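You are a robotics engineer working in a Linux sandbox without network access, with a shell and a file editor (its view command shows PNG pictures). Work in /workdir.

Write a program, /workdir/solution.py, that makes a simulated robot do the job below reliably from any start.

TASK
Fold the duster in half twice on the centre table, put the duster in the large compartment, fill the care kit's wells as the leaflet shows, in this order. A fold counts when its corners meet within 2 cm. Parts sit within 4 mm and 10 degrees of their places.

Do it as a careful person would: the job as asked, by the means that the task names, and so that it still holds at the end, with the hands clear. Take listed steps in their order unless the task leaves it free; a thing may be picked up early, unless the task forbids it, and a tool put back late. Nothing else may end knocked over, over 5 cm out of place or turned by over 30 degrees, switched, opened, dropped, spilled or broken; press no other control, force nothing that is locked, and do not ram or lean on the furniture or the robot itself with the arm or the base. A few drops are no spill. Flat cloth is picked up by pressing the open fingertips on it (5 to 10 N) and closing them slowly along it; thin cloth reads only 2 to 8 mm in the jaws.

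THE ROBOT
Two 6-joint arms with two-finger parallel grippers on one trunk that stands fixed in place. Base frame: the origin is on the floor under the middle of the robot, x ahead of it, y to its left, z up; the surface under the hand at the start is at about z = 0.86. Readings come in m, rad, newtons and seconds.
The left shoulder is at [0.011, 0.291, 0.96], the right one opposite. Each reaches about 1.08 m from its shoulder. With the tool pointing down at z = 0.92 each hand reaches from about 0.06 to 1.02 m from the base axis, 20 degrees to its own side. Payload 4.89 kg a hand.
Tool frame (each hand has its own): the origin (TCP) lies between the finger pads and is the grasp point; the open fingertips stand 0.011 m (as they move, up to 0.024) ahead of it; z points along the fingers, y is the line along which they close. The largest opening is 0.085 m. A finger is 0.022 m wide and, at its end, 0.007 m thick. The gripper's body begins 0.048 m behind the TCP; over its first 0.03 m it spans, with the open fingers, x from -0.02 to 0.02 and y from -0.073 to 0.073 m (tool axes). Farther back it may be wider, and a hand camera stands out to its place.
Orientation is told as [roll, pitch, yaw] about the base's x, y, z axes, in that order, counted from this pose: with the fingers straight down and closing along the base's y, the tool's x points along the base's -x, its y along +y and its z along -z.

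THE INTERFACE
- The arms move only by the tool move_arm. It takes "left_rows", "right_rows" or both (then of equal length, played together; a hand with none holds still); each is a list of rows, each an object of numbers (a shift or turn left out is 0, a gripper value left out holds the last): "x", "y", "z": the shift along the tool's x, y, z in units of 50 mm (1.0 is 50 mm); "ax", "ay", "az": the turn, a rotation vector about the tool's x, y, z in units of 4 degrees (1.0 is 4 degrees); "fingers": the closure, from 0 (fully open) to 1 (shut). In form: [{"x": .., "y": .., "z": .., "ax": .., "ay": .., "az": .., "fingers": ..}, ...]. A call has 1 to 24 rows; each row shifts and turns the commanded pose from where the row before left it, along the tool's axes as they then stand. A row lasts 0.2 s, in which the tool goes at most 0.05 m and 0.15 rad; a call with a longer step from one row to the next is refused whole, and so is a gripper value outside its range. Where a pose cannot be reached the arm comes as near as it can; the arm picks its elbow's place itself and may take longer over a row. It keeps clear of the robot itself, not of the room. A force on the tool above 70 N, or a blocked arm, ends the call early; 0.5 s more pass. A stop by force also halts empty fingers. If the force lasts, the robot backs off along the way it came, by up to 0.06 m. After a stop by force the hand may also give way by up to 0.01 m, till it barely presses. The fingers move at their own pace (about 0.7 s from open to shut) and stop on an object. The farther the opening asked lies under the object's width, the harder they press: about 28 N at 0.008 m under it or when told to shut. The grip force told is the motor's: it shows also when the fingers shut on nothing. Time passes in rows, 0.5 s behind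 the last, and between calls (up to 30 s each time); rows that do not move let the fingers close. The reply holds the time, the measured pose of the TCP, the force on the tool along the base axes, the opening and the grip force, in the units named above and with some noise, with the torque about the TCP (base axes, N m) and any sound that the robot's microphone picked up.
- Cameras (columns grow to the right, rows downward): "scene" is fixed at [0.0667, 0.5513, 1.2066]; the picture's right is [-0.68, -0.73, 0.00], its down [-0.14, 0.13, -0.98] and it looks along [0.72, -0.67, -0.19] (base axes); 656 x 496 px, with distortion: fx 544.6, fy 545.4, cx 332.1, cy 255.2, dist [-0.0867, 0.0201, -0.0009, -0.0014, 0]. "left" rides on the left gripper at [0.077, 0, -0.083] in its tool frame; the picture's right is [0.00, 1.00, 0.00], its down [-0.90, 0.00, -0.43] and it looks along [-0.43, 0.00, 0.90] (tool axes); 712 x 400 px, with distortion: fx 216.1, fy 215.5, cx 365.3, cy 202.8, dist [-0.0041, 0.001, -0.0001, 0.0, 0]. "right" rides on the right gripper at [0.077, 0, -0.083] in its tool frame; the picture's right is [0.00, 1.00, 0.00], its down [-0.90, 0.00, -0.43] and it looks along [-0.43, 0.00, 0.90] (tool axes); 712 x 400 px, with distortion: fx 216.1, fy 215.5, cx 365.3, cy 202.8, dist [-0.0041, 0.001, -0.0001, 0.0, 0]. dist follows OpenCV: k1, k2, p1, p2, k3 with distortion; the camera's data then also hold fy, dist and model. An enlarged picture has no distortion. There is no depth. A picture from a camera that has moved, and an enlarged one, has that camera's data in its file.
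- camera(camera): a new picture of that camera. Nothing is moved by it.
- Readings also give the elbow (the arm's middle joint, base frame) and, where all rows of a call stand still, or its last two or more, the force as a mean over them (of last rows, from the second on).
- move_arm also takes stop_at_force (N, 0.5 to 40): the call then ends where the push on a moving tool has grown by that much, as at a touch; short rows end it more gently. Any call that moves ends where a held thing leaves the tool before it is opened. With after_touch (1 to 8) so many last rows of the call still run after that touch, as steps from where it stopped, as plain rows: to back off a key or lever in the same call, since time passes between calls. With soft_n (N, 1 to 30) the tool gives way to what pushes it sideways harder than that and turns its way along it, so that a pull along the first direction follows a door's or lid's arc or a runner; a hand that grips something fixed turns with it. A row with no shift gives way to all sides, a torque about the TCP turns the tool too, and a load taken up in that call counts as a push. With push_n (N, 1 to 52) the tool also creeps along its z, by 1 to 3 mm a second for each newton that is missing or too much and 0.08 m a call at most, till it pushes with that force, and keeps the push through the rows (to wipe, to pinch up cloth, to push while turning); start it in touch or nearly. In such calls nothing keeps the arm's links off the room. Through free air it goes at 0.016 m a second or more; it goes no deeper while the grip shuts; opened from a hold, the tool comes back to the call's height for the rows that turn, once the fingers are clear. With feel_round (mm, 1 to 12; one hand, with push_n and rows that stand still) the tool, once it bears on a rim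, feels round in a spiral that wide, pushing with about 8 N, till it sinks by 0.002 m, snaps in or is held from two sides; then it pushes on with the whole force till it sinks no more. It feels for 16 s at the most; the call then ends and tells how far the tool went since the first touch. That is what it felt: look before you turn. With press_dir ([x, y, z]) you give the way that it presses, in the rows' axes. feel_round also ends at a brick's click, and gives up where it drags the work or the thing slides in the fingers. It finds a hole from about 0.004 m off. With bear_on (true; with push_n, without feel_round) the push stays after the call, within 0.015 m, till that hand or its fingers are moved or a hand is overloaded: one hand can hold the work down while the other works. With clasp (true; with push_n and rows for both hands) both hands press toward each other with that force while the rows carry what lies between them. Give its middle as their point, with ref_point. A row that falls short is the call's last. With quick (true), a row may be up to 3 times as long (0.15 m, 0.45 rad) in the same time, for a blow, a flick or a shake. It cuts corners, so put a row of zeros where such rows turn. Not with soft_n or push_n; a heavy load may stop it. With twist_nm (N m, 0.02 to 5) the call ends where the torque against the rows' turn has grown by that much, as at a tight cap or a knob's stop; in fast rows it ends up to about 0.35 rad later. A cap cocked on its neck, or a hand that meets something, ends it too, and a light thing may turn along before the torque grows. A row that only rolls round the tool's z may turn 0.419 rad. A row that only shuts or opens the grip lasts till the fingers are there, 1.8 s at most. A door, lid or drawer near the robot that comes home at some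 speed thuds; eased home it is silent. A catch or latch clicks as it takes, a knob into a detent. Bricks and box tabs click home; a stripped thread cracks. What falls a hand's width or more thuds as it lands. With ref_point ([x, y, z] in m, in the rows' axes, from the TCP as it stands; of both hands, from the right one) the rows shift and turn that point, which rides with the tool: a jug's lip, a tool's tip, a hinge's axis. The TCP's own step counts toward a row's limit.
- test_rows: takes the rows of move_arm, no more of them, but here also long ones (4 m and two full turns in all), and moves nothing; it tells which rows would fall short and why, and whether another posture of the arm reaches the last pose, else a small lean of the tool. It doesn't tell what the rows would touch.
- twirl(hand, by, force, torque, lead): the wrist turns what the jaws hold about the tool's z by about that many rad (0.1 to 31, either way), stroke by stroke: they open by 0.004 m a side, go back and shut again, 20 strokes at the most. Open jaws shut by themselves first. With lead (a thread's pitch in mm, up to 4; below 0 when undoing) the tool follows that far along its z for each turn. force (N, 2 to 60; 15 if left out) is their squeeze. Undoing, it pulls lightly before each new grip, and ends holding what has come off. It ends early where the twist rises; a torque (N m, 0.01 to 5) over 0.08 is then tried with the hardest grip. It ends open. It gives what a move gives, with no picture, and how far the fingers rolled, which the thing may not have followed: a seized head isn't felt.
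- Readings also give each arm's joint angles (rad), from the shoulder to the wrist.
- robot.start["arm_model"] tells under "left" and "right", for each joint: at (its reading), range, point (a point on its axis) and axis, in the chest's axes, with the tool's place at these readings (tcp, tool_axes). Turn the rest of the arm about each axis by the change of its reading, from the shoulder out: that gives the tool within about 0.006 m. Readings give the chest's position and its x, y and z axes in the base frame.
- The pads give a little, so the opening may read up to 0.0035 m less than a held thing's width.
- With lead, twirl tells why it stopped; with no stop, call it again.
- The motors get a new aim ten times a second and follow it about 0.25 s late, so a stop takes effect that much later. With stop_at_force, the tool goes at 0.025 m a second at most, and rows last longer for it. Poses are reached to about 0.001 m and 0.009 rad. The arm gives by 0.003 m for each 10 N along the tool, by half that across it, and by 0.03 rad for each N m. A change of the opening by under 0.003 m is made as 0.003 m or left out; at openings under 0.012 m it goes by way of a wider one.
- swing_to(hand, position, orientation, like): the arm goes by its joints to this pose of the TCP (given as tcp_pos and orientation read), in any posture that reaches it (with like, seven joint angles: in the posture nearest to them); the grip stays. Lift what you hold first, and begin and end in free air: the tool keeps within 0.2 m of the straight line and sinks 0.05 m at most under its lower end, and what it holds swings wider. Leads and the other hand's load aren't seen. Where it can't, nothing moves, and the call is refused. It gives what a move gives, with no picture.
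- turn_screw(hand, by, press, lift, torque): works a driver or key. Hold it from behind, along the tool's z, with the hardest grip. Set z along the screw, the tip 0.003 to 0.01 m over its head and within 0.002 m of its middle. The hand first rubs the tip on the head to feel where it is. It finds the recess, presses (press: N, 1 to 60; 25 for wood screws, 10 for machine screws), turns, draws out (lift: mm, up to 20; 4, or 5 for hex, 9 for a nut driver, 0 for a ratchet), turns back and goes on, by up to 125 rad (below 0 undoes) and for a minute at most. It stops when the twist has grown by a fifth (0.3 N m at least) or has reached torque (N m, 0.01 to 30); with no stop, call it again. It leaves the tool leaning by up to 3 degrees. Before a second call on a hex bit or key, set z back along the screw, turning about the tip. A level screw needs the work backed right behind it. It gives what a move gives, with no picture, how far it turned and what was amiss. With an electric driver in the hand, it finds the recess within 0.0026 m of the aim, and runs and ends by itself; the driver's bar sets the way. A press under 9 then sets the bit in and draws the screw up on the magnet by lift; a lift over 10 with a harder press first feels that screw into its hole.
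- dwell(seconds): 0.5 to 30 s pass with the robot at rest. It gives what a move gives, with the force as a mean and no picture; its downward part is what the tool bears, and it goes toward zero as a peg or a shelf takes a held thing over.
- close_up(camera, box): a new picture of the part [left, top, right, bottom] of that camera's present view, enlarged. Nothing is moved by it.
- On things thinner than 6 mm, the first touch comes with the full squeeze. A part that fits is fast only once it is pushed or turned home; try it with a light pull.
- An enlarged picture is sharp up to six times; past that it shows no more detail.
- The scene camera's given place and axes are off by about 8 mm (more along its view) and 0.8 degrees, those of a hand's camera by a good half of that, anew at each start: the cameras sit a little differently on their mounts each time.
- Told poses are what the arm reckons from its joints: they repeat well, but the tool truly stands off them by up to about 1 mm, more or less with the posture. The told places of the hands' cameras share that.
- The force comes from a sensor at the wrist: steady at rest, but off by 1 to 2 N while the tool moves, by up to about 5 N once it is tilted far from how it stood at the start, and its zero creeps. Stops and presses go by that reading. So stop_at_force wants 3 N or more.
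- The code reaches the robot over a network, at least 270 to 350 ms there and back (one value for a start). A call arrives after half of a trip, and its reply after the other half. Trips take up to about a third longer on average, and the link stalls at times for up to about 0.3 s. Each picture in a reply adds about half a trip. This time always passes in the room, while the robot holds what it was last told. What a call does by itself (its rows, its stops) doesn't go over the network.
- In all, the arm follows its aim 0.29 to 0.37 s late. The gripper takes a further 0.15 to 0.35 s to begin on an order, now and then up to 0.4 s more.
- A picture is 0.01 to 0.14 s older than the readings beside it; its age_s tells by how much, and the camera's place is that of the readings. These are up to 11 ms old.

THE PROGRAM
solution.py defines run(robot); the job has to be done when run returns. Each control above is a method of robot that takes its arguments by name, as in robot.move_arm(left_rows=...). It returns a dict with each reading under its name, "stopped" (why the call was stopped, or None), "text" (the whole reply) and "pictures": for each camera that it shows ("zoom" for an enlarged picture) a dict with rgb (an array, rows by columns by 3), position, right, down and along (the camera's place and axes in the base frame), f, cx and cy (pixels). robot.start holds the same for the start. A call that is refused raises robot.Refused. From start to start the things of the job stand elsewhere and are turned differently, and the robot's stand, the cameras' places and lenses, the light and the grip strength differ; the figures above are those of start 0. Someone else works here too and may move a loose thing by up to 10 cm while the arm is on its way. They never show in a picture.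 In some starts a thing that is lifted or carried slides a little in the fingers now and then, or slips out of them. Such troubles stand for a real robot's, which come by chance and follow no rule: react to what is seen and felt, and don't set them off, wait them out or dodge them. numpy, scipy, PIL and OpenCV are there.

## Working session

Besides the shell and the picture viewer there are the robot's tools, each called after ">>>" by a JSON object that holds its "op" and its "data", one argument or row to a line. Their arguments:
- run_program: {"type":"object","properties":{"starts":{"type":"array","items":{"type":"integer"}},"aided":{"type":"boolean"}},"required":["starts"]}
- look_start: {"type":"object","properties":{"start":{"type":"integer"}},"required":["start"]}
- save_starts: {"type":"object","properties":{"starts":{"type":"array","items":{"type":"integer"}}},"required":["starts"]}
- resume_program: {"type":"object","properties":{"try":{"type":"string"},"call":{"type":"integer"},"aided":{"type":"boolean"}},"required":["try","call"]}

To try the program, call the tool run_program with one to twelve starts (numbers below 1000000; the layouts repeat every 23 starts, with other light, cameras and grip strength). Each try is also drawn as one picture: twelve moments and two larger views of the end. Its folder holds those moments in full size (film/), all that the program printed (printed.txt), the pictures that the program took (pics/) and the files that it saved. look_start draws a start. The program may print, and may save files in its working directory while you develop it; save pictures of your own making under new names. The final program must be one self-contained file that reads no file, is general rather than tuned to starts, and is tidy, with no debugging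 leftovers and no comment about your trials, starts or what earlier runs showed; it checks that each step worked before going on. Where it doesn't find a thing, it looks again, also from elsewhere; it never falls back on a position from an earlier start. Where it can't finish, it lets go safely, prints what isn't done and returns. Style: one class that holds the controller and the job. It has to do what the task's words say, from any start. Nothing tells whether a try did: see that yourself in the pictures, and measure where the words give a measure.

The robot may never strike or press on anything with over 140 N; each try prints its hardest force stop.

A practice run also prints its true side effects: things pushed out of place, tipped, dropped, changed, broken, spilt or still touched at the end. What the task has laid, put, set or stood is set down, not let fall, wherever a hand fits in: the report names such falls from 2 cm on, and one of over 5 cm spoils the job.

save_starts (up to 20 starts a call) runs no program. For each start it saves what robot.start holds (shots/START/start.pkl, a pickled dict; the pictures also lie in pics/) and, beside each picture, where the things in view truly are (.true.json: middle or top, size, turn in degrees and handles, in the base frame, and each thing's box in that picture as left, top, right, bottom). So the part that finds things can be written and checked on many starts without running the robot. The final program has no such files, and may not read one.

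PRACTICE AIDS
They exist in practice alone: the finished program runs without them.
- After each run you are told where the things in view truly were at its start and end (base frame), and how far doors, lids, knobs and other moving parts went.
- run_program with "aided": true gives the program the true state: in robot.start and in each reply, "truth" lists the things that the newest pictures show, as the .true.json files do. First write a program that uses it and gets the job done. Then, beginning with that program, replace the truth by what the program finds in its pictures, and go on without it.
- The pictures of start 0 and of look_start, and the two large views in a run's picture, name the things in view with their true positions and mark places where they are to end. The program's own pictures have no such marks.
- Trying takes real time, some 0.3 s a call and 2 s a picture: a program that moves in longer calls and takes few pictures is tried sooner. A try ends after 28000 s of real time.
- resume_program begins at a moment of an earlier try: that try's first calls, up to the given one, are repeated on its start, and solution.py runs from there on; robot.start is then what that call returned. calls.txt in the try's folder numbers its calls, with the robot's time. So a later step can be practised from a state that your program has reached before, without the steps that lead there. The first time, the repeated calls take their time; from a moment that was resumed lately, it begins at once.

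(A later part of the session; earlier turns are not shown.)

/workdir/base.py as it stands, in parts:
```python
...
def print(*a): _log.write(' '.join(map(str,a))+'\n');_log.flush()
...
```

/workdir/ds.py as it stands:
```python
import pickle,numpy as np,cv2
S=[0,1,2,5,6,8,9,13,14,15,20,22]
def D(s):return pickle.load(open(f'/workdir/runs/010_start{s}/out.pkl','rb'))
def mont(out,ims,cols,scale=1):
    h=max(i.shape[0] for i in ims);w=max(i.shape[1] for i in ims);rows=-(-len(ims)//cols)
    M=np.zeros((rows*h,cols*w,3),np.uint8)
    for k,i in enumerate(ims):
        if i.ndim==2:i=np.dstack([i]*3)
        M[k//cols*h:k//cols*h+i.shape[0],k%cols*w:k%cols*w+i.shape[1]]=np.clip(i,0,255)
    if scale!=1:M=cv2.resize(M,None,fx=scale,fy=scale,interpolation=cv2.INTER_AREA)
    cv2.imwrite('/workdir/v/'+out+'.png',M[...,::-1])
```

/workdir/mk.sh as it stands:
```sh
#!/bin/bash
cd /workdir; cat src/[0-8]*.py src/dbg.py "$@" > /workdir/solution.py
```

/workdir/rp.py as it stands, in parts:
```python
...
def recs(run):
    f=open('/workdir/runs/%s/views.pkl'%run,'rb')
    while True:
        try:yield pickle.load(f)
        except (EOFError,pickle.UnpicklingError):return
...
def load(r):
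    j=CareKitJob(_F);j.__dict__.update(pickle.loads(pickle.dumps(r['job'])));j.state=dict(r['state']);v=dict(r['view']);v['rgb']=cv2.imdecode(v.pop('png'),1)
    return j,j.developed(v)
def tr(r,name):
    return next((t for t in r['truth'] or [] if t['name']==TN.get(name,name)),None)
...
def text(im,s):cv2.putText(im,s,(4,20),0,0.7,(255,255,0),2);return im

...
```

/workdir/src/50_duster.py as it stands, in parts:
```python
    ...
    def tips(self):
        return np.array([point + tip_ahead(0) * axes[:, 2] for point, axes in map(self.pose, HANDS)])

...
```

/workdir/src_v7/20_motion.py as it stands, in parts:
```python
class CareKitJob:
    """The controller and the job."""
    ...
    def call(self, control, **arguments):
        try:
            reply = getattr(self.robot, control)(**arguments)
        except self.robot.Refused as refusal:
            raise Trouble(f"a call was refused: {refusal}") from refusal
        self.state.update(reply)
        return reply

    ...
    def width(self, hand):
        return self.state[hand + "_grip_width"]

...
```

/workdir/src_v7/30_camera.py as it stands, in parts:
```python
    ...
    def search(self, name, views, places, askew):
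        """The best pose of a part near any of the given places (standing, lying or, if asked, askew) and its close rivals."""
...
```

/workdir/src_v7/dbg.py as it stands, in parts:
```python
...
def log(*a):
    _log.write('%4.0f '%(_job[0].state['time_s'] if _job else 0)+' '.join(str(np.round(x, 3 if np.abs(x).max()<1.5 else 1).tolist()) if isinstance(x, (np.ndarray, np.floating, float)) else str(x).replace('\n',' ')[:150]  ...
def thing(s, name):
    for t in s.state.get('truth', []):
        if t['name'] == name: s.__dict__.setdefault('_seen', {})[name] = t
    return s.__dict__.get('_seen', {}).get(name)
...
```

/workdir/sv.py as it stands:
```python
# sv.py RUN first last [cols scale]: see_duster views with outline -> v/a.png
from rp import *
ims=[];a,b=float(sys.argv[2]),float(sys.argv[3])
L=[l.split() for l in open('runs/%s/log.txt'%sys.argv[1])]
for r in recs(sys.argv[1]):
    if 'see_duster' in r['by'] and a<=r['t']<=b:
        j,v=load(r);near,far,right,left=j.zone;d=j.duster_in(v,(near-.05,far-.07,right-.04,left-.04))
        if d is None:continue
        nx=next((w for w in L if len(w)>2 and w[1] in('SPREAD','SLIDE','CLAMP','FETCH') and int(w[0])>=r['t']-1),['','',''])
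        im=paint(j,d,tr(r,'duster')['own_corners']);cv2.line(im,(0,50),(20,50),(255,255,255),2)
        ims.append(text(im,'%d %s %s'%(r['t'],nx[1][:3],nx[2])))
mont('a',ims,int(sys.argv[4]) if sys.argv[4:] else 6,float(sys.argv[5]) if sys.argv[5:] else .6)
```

```bash
cd /workdir; cat lg.py; grep -vE "sits|search|spot|inspected|approach|lower|mount|watch|inhand|sight" runs/033_start1047/log.txt | head -60 | cut -c1-190; python3 sv.py 033_start1047 0 900 8 .45
```

```text
# lg.py RUN from to [skip-regex]: log excerpt
import sys,re
a,b=float(sys.argv[2]),float(sys.argv[3]);skip=sys.argv[4] if len(sys.argv)>4 else 'xxxx'
for l in open('runs/%s/log.txt'%sys.argv[1]):
    w=l.split()
    if w and w[0].isdigit() and a<=int(w[0])<=b and not re.match(skip,w[1]):print(re.sub(r"\{'deep.*",'',l.strip().replace(', ',','))[:190])
 167 SEEN 0 0.22 0.23 (159,164,1) (212,261,1) (195,389,1) (101,202,8) | tips (-152,-314,286) (134,232,376) w [85.3, 85.3] 0/0
 167 SPREAD tips False 0.042 0.047 (-1, 1) c0:25 c2:75 span 146 [[171.2, 186.8], [147.5, 331.5]]
 187 pinched 0.2 (172,164,39) (212,260,1) (174,400,1) (101,209,24) | tips (169,193,19) (148,333,22) w [3.2, 3.2] 28/28
 224 SEEN 0 0.46 0.43 (305,30,33) (162,170,13) (273,415,1) (297,188,18) | tips (-150,-314,288) (135,233,375) w [85.3, 85.3] 0/0
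 224 SPREAD edge False 0.168 0.035 (-1, -1) c1:16 c2:58 span 204 [[178.0, 176.1], [273.0, 357.2]]
 240 pinched 0.43 (293,35,28) (174,170,32) (253,405,34) (290,195,17) | tips (180,178,18) (271,358,19) w [2.5, 8.3] 29/21
 266 SEEN 0 0.98 0.97 (34,12,3) (323,43,9) (317,322,8) (26,305,1) | tips (-150,-313,288) (135,232,376) w [85.3, 85.3] 0/0
 266 side 0 5.6 0.077 true-seen [[[-3,-2,3]],[[1,-2,1]]]
 266 SLIDE 0 -0.042 [-54.4, 27.7]
 281 SLID 0.97 (-23,43,-12) (264,59,9) (270,340,7) (-20,336,-6) | tips (-150,-313,288) (135,232,376) w [85.3, 85.3] 0/0
 281 juts 6.0 [-11.4, -21.1] [43.0, 337.6]
 281 CLAMP 0.016 (1, -1) [0.93, 0.93]
 291 under 0.98 (-21,46,19) (264,59,9) (270,340,7) (-19,334,16) | tips (20,56,24) (19,323,23) w [62.3, 62.3] 0/0
 294 clamped 0.98 (-24,47,19) (263,58,10) (269,340,8) (-20,333,17) | tips (-3,55,4) (-3,323,5) w [1.4, 2.2] 28/28
 305 SEEN 0 0.98 0.97 (-24,45,-14) (263,58,10) (269,340,8) (-22,335,-9) | tips (-150,-312,286) (138,234,372) w [85.0, 85.3] 0/0
 305 side 0 7.0 -1.022 true-seen [[[-11,2,-14]],[[1,-2,-9]]]
 305 SLIDE 0 -0.034 [43.0, -0.8]
 319 SEEN 0 0.93 0.91 (9,46,2) (273,54,8) (302,335,8) (12,332,1) | tips (-150,-312,286) (135,232,375) w [85.0, 85.3] 0/0
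 319 side 0 5.4 1.9 true-seen [[[0,0,2]],[[-1,-5,1]]]
 319 SLIDE 0 0.013 [-34.5, -0.5]
 333 SLID 0.96 (-22,44,-8) (266,56,9) (274,338,7) (-17,334,-2) | tips (-150,-312,286) (134,234,376) w [85.0, 85.3] 0/0
 333 juts 5.9 [-14.0, -16.8] [44.7, 335.8]
 333 CLAMP 0.016 (1, -1) [0.93, 0.93]
 342 under 0.96 (-20,45,17) (266,56,9) (274,338,7) (-16,333,11) | tips (19,59,22) (19,322,23) w [61.9, 62.3] 0/0
 345 clamped 0.98 (-22,45,18) (265,56,9) (274,338,8) (-17,333,12) | tips (-4,59,5) (-4,322,2) w [2.2, 2.2] 28/28
 348 TROUBLE the duster slipped, or the arms were stopped
 375 SEEN 0 0.05 0.55 (74,280,-855) (-14,144,-846) (-215,265,-859) (-14,445,-858) | tips (-152,-312,286) (98,46,360) w [85.3, 85.3] 0/0
 379 TROUBLE the duster lies out of the hands' reach
 401 SEEN 0 0.04 0.55 (74,280,-855) (-14,144,-846) (-215,265,-859) (-14,445,-858) | tips (-151,-313,286) (98,46,360) w [85.3, 85.3] 0/0
 405 TROUBLE the duster lies out of the hands' reach
 430 SEEN 0 0.04 0.55 (74,280,-855) (-14,144,-846) (-215,265,-859) (-14,445,-858) | tips (-151,-313,286) (98,47,361) w [85.3, 85.3] 0/0
 433 TROUBLE the duster lies out of the hands' reach
 454 SEEN 0 0.05 0.55 (74,280,-855) (-14,144,-846) (-215,265,-859) (-14,445,-858) | tips (-151,-313,286) (97,46,361) w [85.3, 85.0] 0/0
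 458 TROUBLE the duster lies out of the hands' reach
 480 SEEN 0 0.05 0.55 (74,280,-855) (-14,144,-846) (-215,265,-859) (-14,445,-858) | tips (-152,-313,286) (99,47,359) w [85.3, 85.3] 0/0
 484 TROUBLE the duster lies out of the hands' reach
 506 SEEN 0 0.04 0.55 (74,280,-855) (-14,144,-846) (-215,265,-859) (-14,445,-858) | tips (-151,-313,286) (99,47,361) w [85.3, 85.3] 0/0
 509 TROUBLE the duster lies out of the hands' reach
 531 SEEN 0 0.05 0.55 (74,280,-855) (-14,144,-846) (-215,265,-859) (-14,445,-858) | tips (-152,-313,286) (98,46,360) w [85.3, 85.3] 0/0
 535 TROUBLE the duster lies out of the hands' reach
 559 SEEN 0 0.04 0.55 (74,280,-855) (-14,144,-846) (-215,265,-859) (-14,445,-858) | tips (-152,-312,286) (98,47,362) w [85.3, 85.3] 0/0
 564 TROUBLE the duster lies out of the hands' reach
 588 SEEN 0 0.04 0.55 (74,280,-855) (-14,144,-846) (-215,265,-859) (-14,445,-858) | tips (-151,-313,286) (96,48,362) w [85.3, 85.3] 0/0
 592 TROUBLE the duster lies out of the hands' reach
 616 SEEN 0 0.04 0.55 (74,280,-855) (-14,144,-846) (-215,265,-859) (-14,445,-858) | tips (-151,-313,286) (99,48,359) w [85.3, 85.3] 0/0
 619 TROUBLE the duster lies out of the hands' reach
 643 SEEN 0 0.05 0.55 (74,280,-855) (-14,144,-846) (-215,265,-859) (-14,445,-858) | tips (-151,-313,286) (99,47,361) w [85.3, 85.3] 0/0
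 646 TROUBLE the duster lies out of the hands' reach
 669 SEEN 0 0.05 0.55 (74,280,-855) (-14,144,-846) (-215,265,-859) (-14,445,-858) | tips (-152,-313,286) (97,46,360) w [85.3, 85.3] 0/0
 673 TROUBLE the duster lies out of the hands' reach
 696 SEEN 0 0.04 0.55 (74,280,-855) (-14,144,-846) (-215,265,-859) (-14,445,-858) | tips (-152,-313,286) (98,47,361) w [85.0, 85.3] 0/0
 701 TROUBLE the duster lies out of the hands' reach
 726 SEEN 0 0.04 0.55 (74,280,-855) (-14,144,-846) (-215,265,-859) (-14,445,-858) | tips (-152,-313,286) (97,47,362) w [85.3, 85.3] 0/0
 729 TROUBLE the duster lies out of the hands' reach
 752 SEEN 0 0.05 0.55 (74,280,-855) (-14,144,-846) (-215,265,-859) (-14,445,-858) | tips (-151,-313,286) (99,46,359) w [85.0, 85.3] 0/0
 756 TROUBLE the duster lies out of the hands' reach
 771 BROKEN ile "solution.py", line 2058, in fold_and_stow     raise Trouble("the duster would not lie right") <run_path>.Trouble: the duster would not lie right 
 779 SEEN 0 0.04 0.55 (74,280,-855) (-14,144,-846) (-215,265,-859) (-14,445,-858) | tips (-151,-313,286) (97,46,361) w [85.3, 85.3] 0/0
 782 TROUBLE the duster lies out of the hands' reach
 805 SEEN 0 0.04 0.55 (74,280,-855) (-14,144,-846) (-215,265,-859) (-14,445,-858) | tips (-152,-313,286) (98,46,360) w [85.3, 85.3] 0/0
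```

View /workdir/v/a.png

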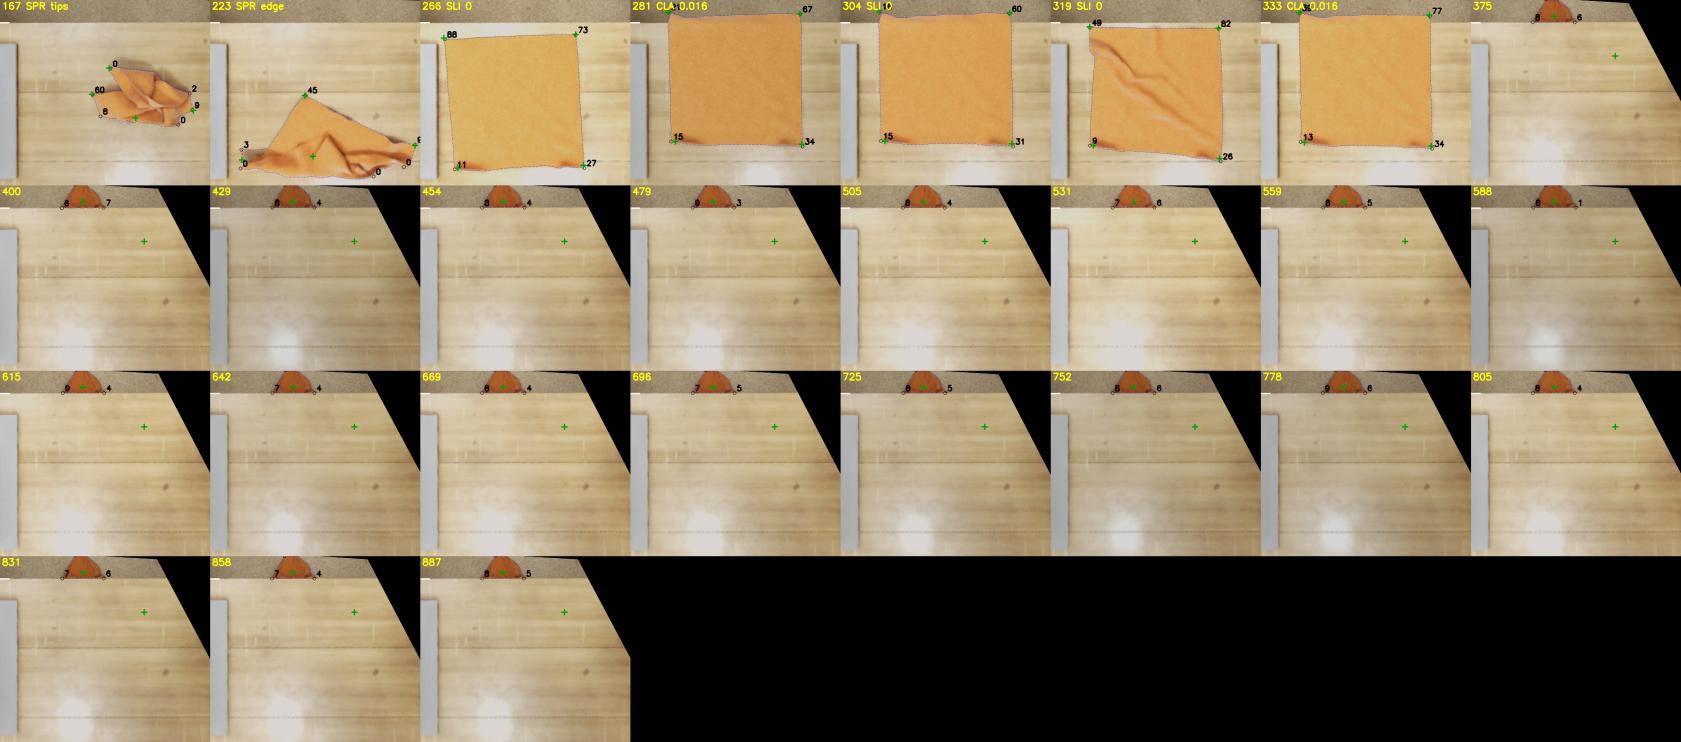

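```bash
cd /workdir; ls runs/033_start1047 runs/033_start1047/film; awk '{print}' runs/033_start1047/calls.txt | grep -nE "\b3(4[0-9]|5[0-9]|6[0-9]|7[0-2])\.[0-9]" | cut -c1-220 | head -30
```

```text
runs/033_start1047:
calls.txt
film
film.png
log.txt
pics
printed.txt
solution.py
views.pkl

runs/033_start1047/film:
00_0s.png
01_51s.png
02_109s.png
03_156s.png
04_257s.png
05_405s.png
06_619s.png
07_805s.png
08_992s.png
09_1160s.png
10_1428s.png
11_1701s.png
155:155 342.4 s move_arm
156:156 345.1 s move_arm
157:157 348.5 s move_arm
158:158 350.2 s move_arm
159:159 352.4 s move_arm
160:160 353.7 s move_arm
161:161 358.2 s move_arm
162:162 360.2 s move_arm
163:163 362.2 s move_arm
164:164 363.6 s move_arm
165:165 367.4 s move_arm
166:166 370.1 s move_arm
167:167 371.4 s dwell
168:168 371.7 s close_up
```

```bash
cd /workdir; cat runs/0{28,29,33}_start*/log.txt | grep -E " (clamped|out|apex|down|hang|pinched) " | python3 -c "
import sys,re,collections
D=collections.defaultdict(list)
for l in sys.stdin:
    k=l.split()[1];w=re.search(r'w \[(.*?)\] (\d+)/(\d+)',l);o=float(l.split()[2])
    for x in w.group(1).split(','):
        if float(x)<2.05:D[k].append(float(x))
for k,v in D.items():print(k,sorted(collections.Counter(v).items()))
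"; grep -E "slipped" runs/0{27,28,29,33}_start*/log.txt | cut -c1-100; cat rs.py
```

```text
runs/027_start46/log.txt: 215 TROUBLE the duster slipped, or the arms were stopped
runs/027_start46/log.txt: 290 TROUBLE the duster slipped, or the arms were stopped
runs/027_start46/log.txt:1394 TROUBLE the duster slipped, or the arms were stopped
runs/028_start64/log.txt: 307 TROUBLE the duster slipped, or the arms were stopped
runs/029_start71/log.txt: 221 TROUBLE the duster slipped, or the arms were stopped
runs/029_start72/log.txt: 218 TROUBLE the duster slipped, or the arms were stopped
runs/029_start72/log.txt: 822 TROUBLE the duster slipped, or the arms were stopped
runs/029_start72/log.txt:1198 TROUBLE the duster slipped, or the arms were stopped
runs/029_start73/log.txt: 279 TROUBLE the duster slipped, or the arms were stopped
runs/029_start76/log.txt: 287 TROUBLE the duster slipped, or the arms were stopped
runs/033_start1019/log.txt: 327 TROUBLE the duster slipped, or the arms were stopped
runs/033_start1047/log.txt: 348 TROUBLE the duster slipped, or the arms were stopped
runs/033_start72/log.txt: 246 TROUBLE the duster slipped, or the arms were stopped
# rs.py RUN:TIME ... -> state.py with the job states of those moments; prints the call numbers
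import sys,pickle,base64,re
def recs(run):
    f=open('/workdir/runs/%s/views.pkl'%run,'rb')
    while True:
        try:yield pickle.load(f)
        except (EOFError,pickle.UnpicklingError):return
S={}
for a in sys.argv[1:]:
    run,t=a.split(':');t=float(t)
    calls=[(int(l.split()[0]),float(l.split()[1])) for l in open(f'runs/{run}/calls.txt') if re.match(r'\d+ [\d.]+ s',l)]
    n,tc=[c for c in calls if c[1]<=t+.99][-1]
    r=[r for r in recs(run) if r['t']<=tc+.06][-1]
    S[tc]=r['job'];print(run,'call',n,tc,'state of',r['t'])
open('state.py','w').write('''
import base64
_S=pickle.loads(base64.b64decode(%r))
def restore(s):
    t=min(_S,key=lambda t:abs(t-s.robot.start['time_s']));aim=s.aim
    s.__dict__.update({k:v for k,v in _S[t].items() if k!='aim'})
    _c=s.call;s._seen={}
    def call(control,**k):
        r=_c(control,**k)
        for t in r.get('truth') or []:s._seen[t['name']]=t
        return r
    s.call=call
'''%base64.b64encode(pickle.dumps(S)))Traceback (most recent call last):
  File "<string>", line 5, in <module>
    k=l.split()[1];w=re.search(r'w \[(.*?)\] (\d+)/(\d+)',l);o=float(l.split()[2])
                                                               ~~~~~^^^^^^^^^^^^^^
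ValueError: could not convert string to float: 'the'
```

```bash
cd /workdir; cat runs/0{28,29,33}_start*/log.txt | grep -E "^ *[0-9]+ (clamped|out|apex|down|hang|pinched) " | python3 -c "
import sys,re,collections
D=collections.defaultdict(list)
for l in sys.stdin:
    k=l.split()[1];w=re.search(r'w \[(.*?)\] (\d+)/(\d+)',l)
    for x,f in zip(w.group(1).split(','),w.groups()[1:]):
        if float(x)<2.05:D[k].append(float(x))
for k,v in D.items():print(k,sorted(collections.Counter(v).items()))
"; for f in 028_start64:307 029_start71:221 029_start73:279 029_start76:287 033_start1019:327 033_start72:246 029_start72:218 029_start72:822 029_start72:1198; do echo $f; grep -B2 -A1 -E "^ *${f#*:} TROUBLE" runs/${f%:*}/log.txt | grep -v SPREAD | sed 's/| tips.*) w/ w/' | cut -c1-150; done
cat > e18.py <<'E'
@guarded
def run(robot):
    s=CareKitJob(robot)
    for i in range(6):
        log(s.width('right')*1000+.001,s.width('left')*1000+.001,s.state['right_grip_force'],s.state['left_grip_force'],thing(s,'duster'),s.tips());log(np.array(thing(s,'duster')['own_corners']))
        s.call('dwell',seconds=.5)
    s.call('camera',camera='scene')
E
./mk.sh e18.py
```

```text
pinched [(0.0, 6), (1.1, 1), (1.2, 1), (1.5, 9), (1.6, 8), (1.7, 8), (1.9, 4), (2.0, 41)]
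clamped [(0.0, 1), (1.4, 1), (1.5, 5), (1.6, 9), (1.7, 5), (1.8, 1), (1.9, 4), (2.0, 33)]
out [(1.5, 11), (1.6, 16), (1.7, 9), (1.8, 1), (1.9, 2), (2.0, 26)]
apex [(1.5, 11), (1.6, 16), (1.7, 9), (1.8, 1), (1.9, 2), (2.0, 26)]
down [(1.5, 11), (1.6, 17), (1.7, 8), (1.8, 1), (1.9, 2), (2.0, 21)]
028_start64:307
 304 pinched 0.8 (326,40,26) (53,5,2) (35,208,1) (329,208,1)  w [0.0, 2.9] 14/26
 307 TROUBLE the duster slipped, or the arms were stopped
 333 SEEN 0 0.31 0.3 (310,173,22) (169,189,2) (18,198,1) (182,165,1)  w [85.1, 84.8] 0/0
029_start71:221
 218 pinched 0.62 (313,58,10) (248,301,1) (257,414,19) (84,183,17)  w [2.4, 1.2] 29/29
 221 TROUBLE the duster slipped, or the arms were stopped
 248 SEEN 0 0.29 0.28 (129,175,3) (120,273,1) (126,126,3) (297,141,1)  w [84.8, 85.2] 0/0
029_start73:279
 275 pinched 0.36 (175,-22,17) (286,40,37) (233,308,1) (214,133,18)  w [2.4, 0.0] 34/20
 279 TROUBLE the duster slipped, or the arms were stopped
 307 SEEN 0 0.21 0.21 (242,151,7) (268,191,1) (98,232,1) (199,175,1)  w [85.1, 85.1] 0/0
029_start76:287
 284 pinched 0.41 (138,7,3) (250,67,3) (253,296,1) (362,122,17)  w [0.0, 2.4] 21/27
 287 TROUBLE the duster slipped, or the arms were stopped
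 314 SEEN 0 0.27 0.26 (83,175,11) (138,118,1) (84,217,1) (285,172,40)  w [84.7, 85.3] 0/0
033_start1019:327
 325 pinched 0.35 (293,16,5) (106,127,17) (163,104,36) (198,265,13)  w [2.0, 1.6] 27/28
 327 STOP None ['right hand out of reach, approached as far as the arm can: row 4 (row 4: the arm would meet the other arm; short by 0.012 m and 0.052
 327 TROUBLE the duster slipped, or the arms were stopped
 330 STOP None ['right hand out of reach, approached as far as the arm can: row 2 (row 2: the arm would meet the other arm; short by 0.004 m and 0.0 r
033_start72:246
 243 pinched 0.54 (174,109,19) (5,46,3) (58,168,21) (326,140,28)  w [8.1, 1.1] 25/27
 246 TROUBLE the duster slipped, or the arms were stopped
 251 BROKEN ~~~~~~~~~~^^^^^^   File "solution.py", line 618, in travel     raise Trouble("no clear way for the arm") <run_path>.Trouble: no clear way 
029_start72:218
 215 STOP stopped in row 3 (left hand): the held thing left the tool; the commanded pose is now the measured one [] [(0.803, 2.81), (0.705, -0.8)]
 215 pinched 0.47 (280,43,6) (155,192,29) (304,431,1) (240,220,3)  w [2.5, 0.0] 27/22
 218 TROUBLE the duster slipped, or the arms were stopped
 246 SEEN 0 0.31 0.3 (150,123,1) (287,157,17) (159,152,11) (106,204,1)  w [84.8, 84.8] 0/0
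029_start72:822
 820 pinched 0.21 (185,224,9) (189,105,12) (147,139,1) (259,221,2)  w [0.0, 2.0] 22/27
 822 TROUBLE the duster slipped, or the arms were stopped
 849 SEEN 0 0.27 0.23 (144,206,6) (120,91,13) (140,176,18) (228,239,48)  w [84.8, 85.1] 0/0
029_start72:1198
1195 STOP stopped in row 3 (right hand): the held thing left the tool; the commanded pose is now the measured one [] [(0.801, 0.55), (0.554, 0.2)]
1195 pinched 0.58 (159,379,9) (102,175,17) (330,53,25) (200,272,15)  w [0.0, 2.5] 16/27
1198 TROUBLE the duster slipped, or the arms were stopped
1222 SEEN 0 0.34 0.29 (57,131,11) (299,127,10) (152,105,23) (202,232,12)  w [84.8, 85.1] 0/0
```

>>> {"op": "resume_program", "data": {
  "try": "033_start1047",
  "call": 157,
  "aided": true
}}

```text
start 1047: the program ran to its end; ended at 357 s after 7 calls; force stops 0; side effects: ck duster is still touched; picture: runs/034_start1047/film.png
truly, at the start (base frame, m): duster middle [0.771, 0.233, 0.88], its own corners [[0.761, 0.117, 0.861], [0.814, 0.214, 0.861], [0.797, 0.342, 0.861], [0.703, 0.155, 0.868]], 23% lying open; centre table top [1.065, 0.05, 0.86], turned 90.0 degrees; large compartment top [0.829, -0.211, 0.875], turned -90.0 degrees; polish bottle middle [0.7, 0.023, 0.877], turned 1.0 degrees; fret oil bottle middle [0.634, -0.126, 0.901], turned -124.0 degrees; dusting brush middle [0.762, -0.072, 0.906], turned 41.0 degrees; guitar slide middle [0.653, -0.234, 0.899], turned 42.0 degrees; bridge pin tube middle [0.62, -0.348, 0.871], turned -87.0 degrees; lube stick middle [0.666, -0.172, 0.893], turned -151.0 degrees; pick tin middle [0.683, -0.403, 0.887], turned -90.0 degrees; wax pot middle [0.606, -0.291, 0.875], turned -95.0 degrees; packing work board middle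 [0.795, -0.27, 0.865], turned -90.0 degrees; care kit case middle [0.829, -0.27, 0.883], turned -90.0 degrees
truly, at the end (base frame, m): duster middle [0.657, 0.144, 0.923], its own corners [[0.6, 0.0, 1.049], [0.764, 0.007, 0.869], [0.777, 0.288, 0.868], [0.596, 0.286, 1.045]], 63% lying open; centre table top [1.065, 0.05, 0.86], turned 90.0 degrees; large compartment top [0.829, -0.211, 0.875], turned -90.0 degrees; polish bottle middle [0.683, -0.294, 0.92], turned -46.0 degrees; fret oil bottle middle [0.634, -0.126, 0.901], turned -124.0 degrees; dusting brush middle [0.766, -0.464, 0.906], turned 21.0 degrees; guitar slide middle [0.653, -0.234, 0.899], turned 42.0 degrees; bridge pin tube middle [0.62, -0.348, 0.871], turned -87.0 degrees; lube stick middle [0.666, -0.172, 0.893], turned -151.0 degrees; pick tin middle [0.683, -0.403, 0.887], turned -90.0 degrees; wax pot middle [0.606, -0.291, 0.875], turned -95.0 degrees; packing work board middle [0.795, -0.27, 0.865], turned -90.0 degrees; gummed tape dispenser middle [0.878, 0.61, 0.951], turned -180.0 degrees; care kit case middle [0.829, -0.27, 0.883], turned -90.0 degrees; gummed tape dispenser lever middle [0.941, 0.543, 1.072], turned to -0.0 degrees (shut 0.0, open 40.0); water pot middle [0.795, 0.645, 0.915], turned 90.0 degrees
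truly, parts that move: gummed tape dispenser lever turns from 0 (shut) to 40 (open) degrees: -0 at the start, -0 to -0 on the way, -0 at the end
```

```bash
cd /workdir; cut -c1-60 runs/034_start1047/log.txt | grep -v "\[\["; grep -B6 -A14 -E "^ *246 TROUBLE" runs/033_start72/log.txt | grep -vE "sits" | cut -c1-210|head -12; echo; grep -A12 -E "^ *327 STOP" runs/033_start1019/log.txt | cut -c1-260 | head -9
```

```text
 348 1.401 1.401 28.5 28.9 {'name': 'duster', 'centre': [0.6
 350 1.401 1.401 29.3 28.5 {'name': 'duster', 'centre': [0.6
 351 1.401 1.401 28.6 28.4 {'name': 'duster', 'centre': [0.6
 352 1.401 1.401 28.8 28.9 {'name': 'duster', 'centre': [0.6
 354 1.401 1.401 28.7 28.9 {'name': 'duster', 'centre': [0.6
 355 1.401 1.401 29.1 29.0 {'name': 'duster', 'centre': [0.6
 180 SEEN 0 0.47 0.47 (292,-4,11) (199,102,11) (309,365,3) (128,224,1) | tips (-102,-362,286) (153,200,377) w [84.8, 85.1] 0/0
 180 SPREAD edge False 0.115 0.558 (-1, 1) c3:18 c1:42 span 92 [[145.6, 217.8], [201.1, 144.0]]
 196 pinched 0.46 (293,-5,11) (199,100,11) (309,365,3) (131,222,19) | tips (194,153,20) (152,210,19) w [2.5, 2.5] 27/27
 222 SEEN 0 0.58 0.56 (176,100,19) (3,41,2) (64,179,1) (324,154,15) | tips (-103,-361,286) (155,200,375) w [85.1, 85.1] 0/0
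 222 SPREAD edge False 0.165 0.119 (-1, -1) c3:16 c2:32 span 223 [[313.1, 141.4], [90.4, 160.9]]
 243 pinched 0.54 (174,109,19) (5,46,3) (58,168,21) (326,140,28) | tips (90,159,17) (313,143,18) w [8.1, 1.1] 25/27
 246 TROUBLE the duster slipped, or the arms were stopped
 251 BROKEN ~~~~~~~~~~^^^^^^   File "solution.py", line 618, in travel     raise Trouble("no clear way for the arm") <run_path>.Trouble: no clear way for the arm 
 273 SEEN 0 0.30 0.32 (230,44,1) (39,85,5) (60,178,8) (169,226,13) | tips (-101,-361,285) (153,200,378) w [85.1, 85.1] 0/0
 273 SPREAD tips False 0.043 0.066 (-1, -1) c1:16 c3:66 span 182 [[54.9, 80.3], [211.2, 174.8]]
 296 pinched 0.3 (231,58,1) (48,77,19) (59,191,11) (185,221,8) | tips (59,82,19) (211,175,17) w [3.1, 2.5] 27/27
 334 SEEN 0 0.53 0.56 (181,255,1) (323,41,18) (109,171,5) (277,389,12) | tips (-102,-360,287) (155,200,376) w [85.1, 85.1] 0/0

 327 STOP None ['right hand out of reach, approached as far as the arm can: row 4 (row 4: the arm would meet the other arm; short by 0.012 m and 0.052 rad)'] [(0.765, 1.05), (0.789, 0.3)]
 327 TROUBLE the duster slipped, or the arms were stopped
 330 STOP None ['right hand out of reach, approached as far as the arm can: row 2 (row 2: the arm would meet the other arm; short by 0.004 m and 0.0 rad)'] [(0.77, 1.06), (0.789, 0.3)]
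 331 STOP None ['right hand out of reach, approached as far as the arm can: row 1 (row 1: the arm would meet the other arm; short by 0.017 m and 0.0 rad)'] [(0.77, 1.06), (0.789, 0.3)]
 333 STOP None ['right hand out of reach, approached as far as the arm can: row 1 (row 1: the arm would meet the other arm; short by 0.044 m and 0.07 rad)'] [(0.77, 1.06), (0.789, 0.3)]
 333 BROKEN ^^^   File "solution.py", line 621, in travel     raise Trouble("the arm was stopped: " + stop) <run_path>.Trouble: the arm was stopped: out of reach 
 336 STOP None ['right hand out of reach, approached as far as the arm can: row 1 (row 1: the arm would meet the other arm; short by 0.019 m and 0.0 rad)'] [(0.77, 1.06), (0.789, 0.3)]
 337 STOP None ['left hand out of reach, approached as far as the arm can: row 1 (row 1: the arm would meet the other arm; short by 0.005 m and 0.0 rad)'] [(0.77, 1.06), (0.789, 0.3)]
 349 SEEN 0 0.42 0.41 (287,-24,17) (103,40,1) (153,33,8) (175,224,18) | tips (-201,-411,286) (121,218,377) w [85.0, 84.6] 0/0
```

```bash
cd /workdir; grep -vE "sits|spot|mount|watch|search|SEEN|side|SLID|juts|under|clamped|out|apex|down|free|pinched|sizes|eared" runs/033_start1012/log.txt | cut -c1-150 | awk '$1>60' | head -120
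```

```text
  88 approach polish False 0.166 lean 0.785 True 0.88 0.001 err [0.7, -0.8, 0.0] tilt 0/0
 118 approach slide False 0.879 lean 0.908 True 0.917 0.001 err [0.5, -0.9, -0.0] tilt 90/90
 135 STOP stopped in row 11 (right hand): the held thing left the tool; the commanded pose is now the measured one [] [(0.733, -1.01), (0.527, 0.19)]
 135 TROUBLE the arm was stopped: stopped in row 11 (right hand): the held thing left the tool; the commanded pose is now the measured one
 207 inspected slide 0.491 0.816 err [1.1, -1.5, 0.2] tilt 125/54
 215 approach slide False 0.433 lean 0.785 True 0.85 0.001 err [0.8, -1.2, 0.2] tilt 125/54
 229 STOP stopped in row 9 (right hand): the held thing left the tool; the commanded pose is now the measured one [] [(0.646, -1.27), (0.527, 0.19)]
 229 TROUBLE the arm was stopped: stopped in row 9 (right hand): the held thing left the tool; the commanded pose is now the measured one
 288 inspected slide 0.468 0.53 err [0.4, -1.1, 0.3] tilt 90/91
 295 approach slide False 0.678 lean 0.785 True 0.519 0.003 err [-1.2, -0.9, 0.3] tilt 90/91
 318 TROUBLE the slide is not in the fingers
 381 inspected brush 0.696 0.517 err [1.4, -1.4, -4.3] tilt 0/1
 401 inspected slide 0.458 0.499 err [0.0, -1.7, -0.1] tilt 90/90
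 405 approach slide False 0.75 lean 0.785 True 0.33 0.002 err [-0.2, -4.2, -0.1] tilt 90/90
 427 TROUBLE the slide is not in the fingers
 491 inspected slide 0.461 0.51 err [-0.0, -1.3, 0.0] tilt 90/90
 499 approach slide False 0.758 lean 0.785 True 0.404 0.0 err [-0.8, -1.0, 0.0] tilt 90/90
 521 TROUBLE the slide is not in the fingers
 584 inspected brush 0.69 0.508 err [1.3, -1.4, -4.1] tilt 0/1
 603 inspected slide 0.46 0.505 err [0.0, -0.8, -0.2] tilt 90/90
 610 SPREAD tips False 0.035 0.204 (-1, 1) c0:22 c1:46 span 129 [[266.2, 119.8], [274.9, 249.3]]
 675 SPREAD edge False 0.375 0.022 (1, -1) c3:17 c2:21 span 258 [[82.7, 147.3], [231.9, 358.9]]
 740 CLAMP 0.025 (1, -1) [0.93, 0.86]
 774 trailing 2.9 -3.9 [15.5, 5.5] true-seen [[[0,3,1]],[[1,0,1]]]
 785 FOLDED
 812 CLAMP 0.084 (-1, 1) [0.93, 0.93]
 843 trailing 3.1 -3.2 [14.5, 8.1] true-seen [[[0,3,1],[1,8,12]],[]]
 854 FOLDED
 882 CLAMP 0.153 (-1, 1) [0.93, 0.93]
 898 STOW [-1.0, 0.008, 0.0] 0.6
 903 hang 0.07 (290,-233,220) (292,-230,220) (292,-233,220) (291,-231,219) | tips (291,-224,200) (292,-104,204) w [4.0, 4.0] 42/43
 913 leans [0.366, 0.514]
 918 STOWED 0.27 (156,-234,16) (161,-231,28) (158,-234,23) (157,-232,21) | tips (179,-228,105) (176,-94,106) w [14.0, 14.0] 0/0
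1026 inspected slide 0.426 0.461 err [3.6, -1.0, 2.7] tilt 90/97
1029 approach fret oil True 0.225 lean 0.0 True 0.643 0.001 err [0.9, -1.5, 0.0] tilt 0/0
1050 sight 0.929 [0.235, 0.525]
1050 inhand fret oil err [1.8, -0.5, -0.1] tilt 0/0
1060 lower [0.116, -0.64, -0.197] [-0.8, -0.4, 2.5]
1066 sight 0.93 [-0.092, -0.424]
1070 approach polish True 0.366 lean 0.0 True 0.57 0.002 err [1.6, 0.2, 0.0] tilt 0/0
1092 sight 0.969 [0.496, 0.194]
1092 inhand polish err [1.6, -1.1, -0.2] tilt 0/0
1101 lower [0.223, 0.689, 0.401] [-0.6, -0.2, 0.3]
1108 sight 1.0 [-0.274, -0.161]
1108 noway slide False err [3.6, -1.0, 2.7] tilt 90/97
1202 inspected slide 0.424 0.5 err [3.7, -1.0, 1.9] tilt 90/91
1221 inspected slide 0.357 0.101 err [150.4, -221.0, 31.3] tilt 90/24
1221 noway slide True err [3.7, -1.0, 1.9] tilt 90/91
1221 ROOM slide True [1.0, -0.01, 0.0] [0.0, 0.0, -1.0]
1237 STOP stopped in row 6 (right hand): the held thing left the tool; the commanded pose is now the measured one [] [(0.645, 0.27), (0.528, 0.2)]
1337 inspected slide 0.416 0.506 err [3.9, -1.4, 1.9] tilt 90/91
1337 noway slide True err [3.9, -1.4, 1.9] tilt 90/91
1337 ROOM slide True [1.0, -0.014, 0.0] [0.0, 0.0, -1.0]
1412 inspected slide 0.494 0.432 err [4.0, -1.9, 2.6] tilt 91/83
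1420 approach slide False 1.317 lean 0.785 True 0.551 0.003 err [2.8, -0.8, 2.6] tilt 91/83
1448 lower [0.4, 0.9, 2.4] [-0.3, -0.7, 2.9]
1456 approach slide True 0.172 lean 0.0 True 0.473 0.001 err [1.3, -0.7, 0.0] tilt 0/0
1476 sight 0.873 [0.183, 0.298]
1476 inhand slide err [0.3, -0.5, -0.1] tilt 0/0
1485 lower [0.8, -0.6, 13.7] [-0.2, 0.3, 1.5]
1490 feel [0.648, 0.471, -0.1]
1491 lower [0.631, 0.471, -0.1] [0.0, -0.2, 2.2]
1498 sight 0.89 [-0.021, -0.035]
1501 approach brush True 0.182 lean 0.0 True 0.433 0.003 err [-0.7, -1.0, -0.3] tilt 0/0
1523 sight 0.951 [0.203, 0.174]
1523 inhand brush err [-0.9, -0.1, -0.5] tilt 0/0
1532 lower [-0.372, -0.075, -0.003] [-0.6, 0.1, 2.8]
1539 sight 0.88 [-0.119, -0.205]
1542 approach lube stick False 0.747 lean 0.785 True 0.803 0.001 err [0.7, -0.6, 0.0] tilt 90/90
1571 lower [-0.388, -0.528, -0.903] [0.0, -1.1, 0.3]
1578 approach lube stick True 0.182 lean 0.0 True 0.842 0.001 err [1.2, -1.2, -0.0] tilt 0/0
1594 sight 0.934 [-0.218, 0.489]
1594 inhand lube stick err [0.7, -0.7, -0.8] tilt 0/0
1603 lower [0.878, -0.575, -0.1] [-0.1, -0.7, 2.4]
1610 sight 0.896 [0.249, -0.173]
1612 approach pin tube True 0.178 lean 0.0 True 0.664 0.001 err [1.4, -0.8, 0.0] tilt 0/0
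1632 sight 0.931 [0.196, 0.097]
1632 inhand pin tube err [1.1, -0.3, -0.2] tilt 0/0
1642 lower [0.394, 0.378, 0.099] [-0.2, -0.2, 2.1]
1648 sight 0.877 [-0.086, -0.176]
1651 approach wax pot True 0.483 lean 0.0 True 0.646 0.001 err [0.8, -0.8, 0.0] tilt 0/0
1669 sight 0.875 [-0.152, 0.566]
1669 inhand wax pot err [0.7, -0.2, 0.0] tilt 1/0
1679 lower [0.336, -0.34, 0.001] [0.1, -0.2, 2.7]
1685 sight 0.887 [0.186, 0.408]
1687 approach pick tin True 1.109 lean 0.0 True 0.927 0.001 err [1.2, -1.0, -0.0] tilt 0/0
    stop = (self.move([{"right": (best[1][0][0], best[1][1][0])}], CARRY_STEP) or self.play({"right": best[1]})
                                                                                  ~~~~~~~~~^^^^^^^^^^^^^^^^^^^^
  File "solution.py", line 412, in play
    reply = self.call("move_arm", **{hand + "_rows": rows[hand][first:first + 24] for hand in rows}, **options)
  File "solution.py", line 2169, in call
    r=_c(control,**k)
  File "solution.py", line 2124, in _c
    if s.state['time_s']-s.robot.start['time_s']>LIMIT[0]:raise RuntimeError('time limit')
                                                          ^^^^^^^^^^^^^^^^^^^^^^^^^^^^^^^^
RuntimeError: time limit
```

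```bash
cd /workdir; cat > tmp/b.py <<'E'
from rp import *
ims=[];last=None
for r in recs('033_start1012'):
    t=tr(r,'slide')
    if t and (last is None or np.abs(np.subtract(t['centre'],last)).max()>.002):last=t['centre'];print(int(r['t']),t['centre'],t['tilt'],{k:v for k,v in t.items() if k in('axis','turn','yaw')})
    if 'approach' in r['by'][:2] and 'close_up' in r['by'] and int(r['t']+.5) in(118,215,295,405,499,1420) or ('inspect' in r['by'] and 1185<r['t']<1203):
        j,v=load(r);ims.append(text(v['rgb'].copy(),'%d'%r['t']))
print(t,j.case)
mont('a',ims,3,.8)
E
PYTHONPATH=.:$PYTHONPATH python3 tmp/b.py
```

```text
5 [0.687, 0.051, 0.872] 90 {'yaw': 0.0}
143 [0.707, -0.035, 0.896] 125 {'yaw': -63.0}
237 [0.691, -0.11, 0.887] 90 {'yaw': 1.0}
438 [0.695, -0.109, 0.887] 90 {'yaw': -1.0}
1246 [0.696, -0.111, 0.887] 90 {'yaw': 179.0}
1363 [0.748, -0.113, 0.89] 91 {'yaw': 0.0}
1455 [0.643, -0.246, 0.899] 0 {'yaw': -123.0}
1476 [0.805, -0.355, 0.939] 0 {'yaw': -124.0}
1498 [0.805, -0.353, 0.904] 0 {'yaw': -124.0}
{'name': 'guitar slide', 'centre': [0.805, -0.353, 0.904], 'size': [0.024, 0.024, 0.058], 'yaw': -124.0, 'tilt': 0, 'foot_top_z': [0.875, 0.933]} [ 0.78261147 -0.22184692 -0.00759753]
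```

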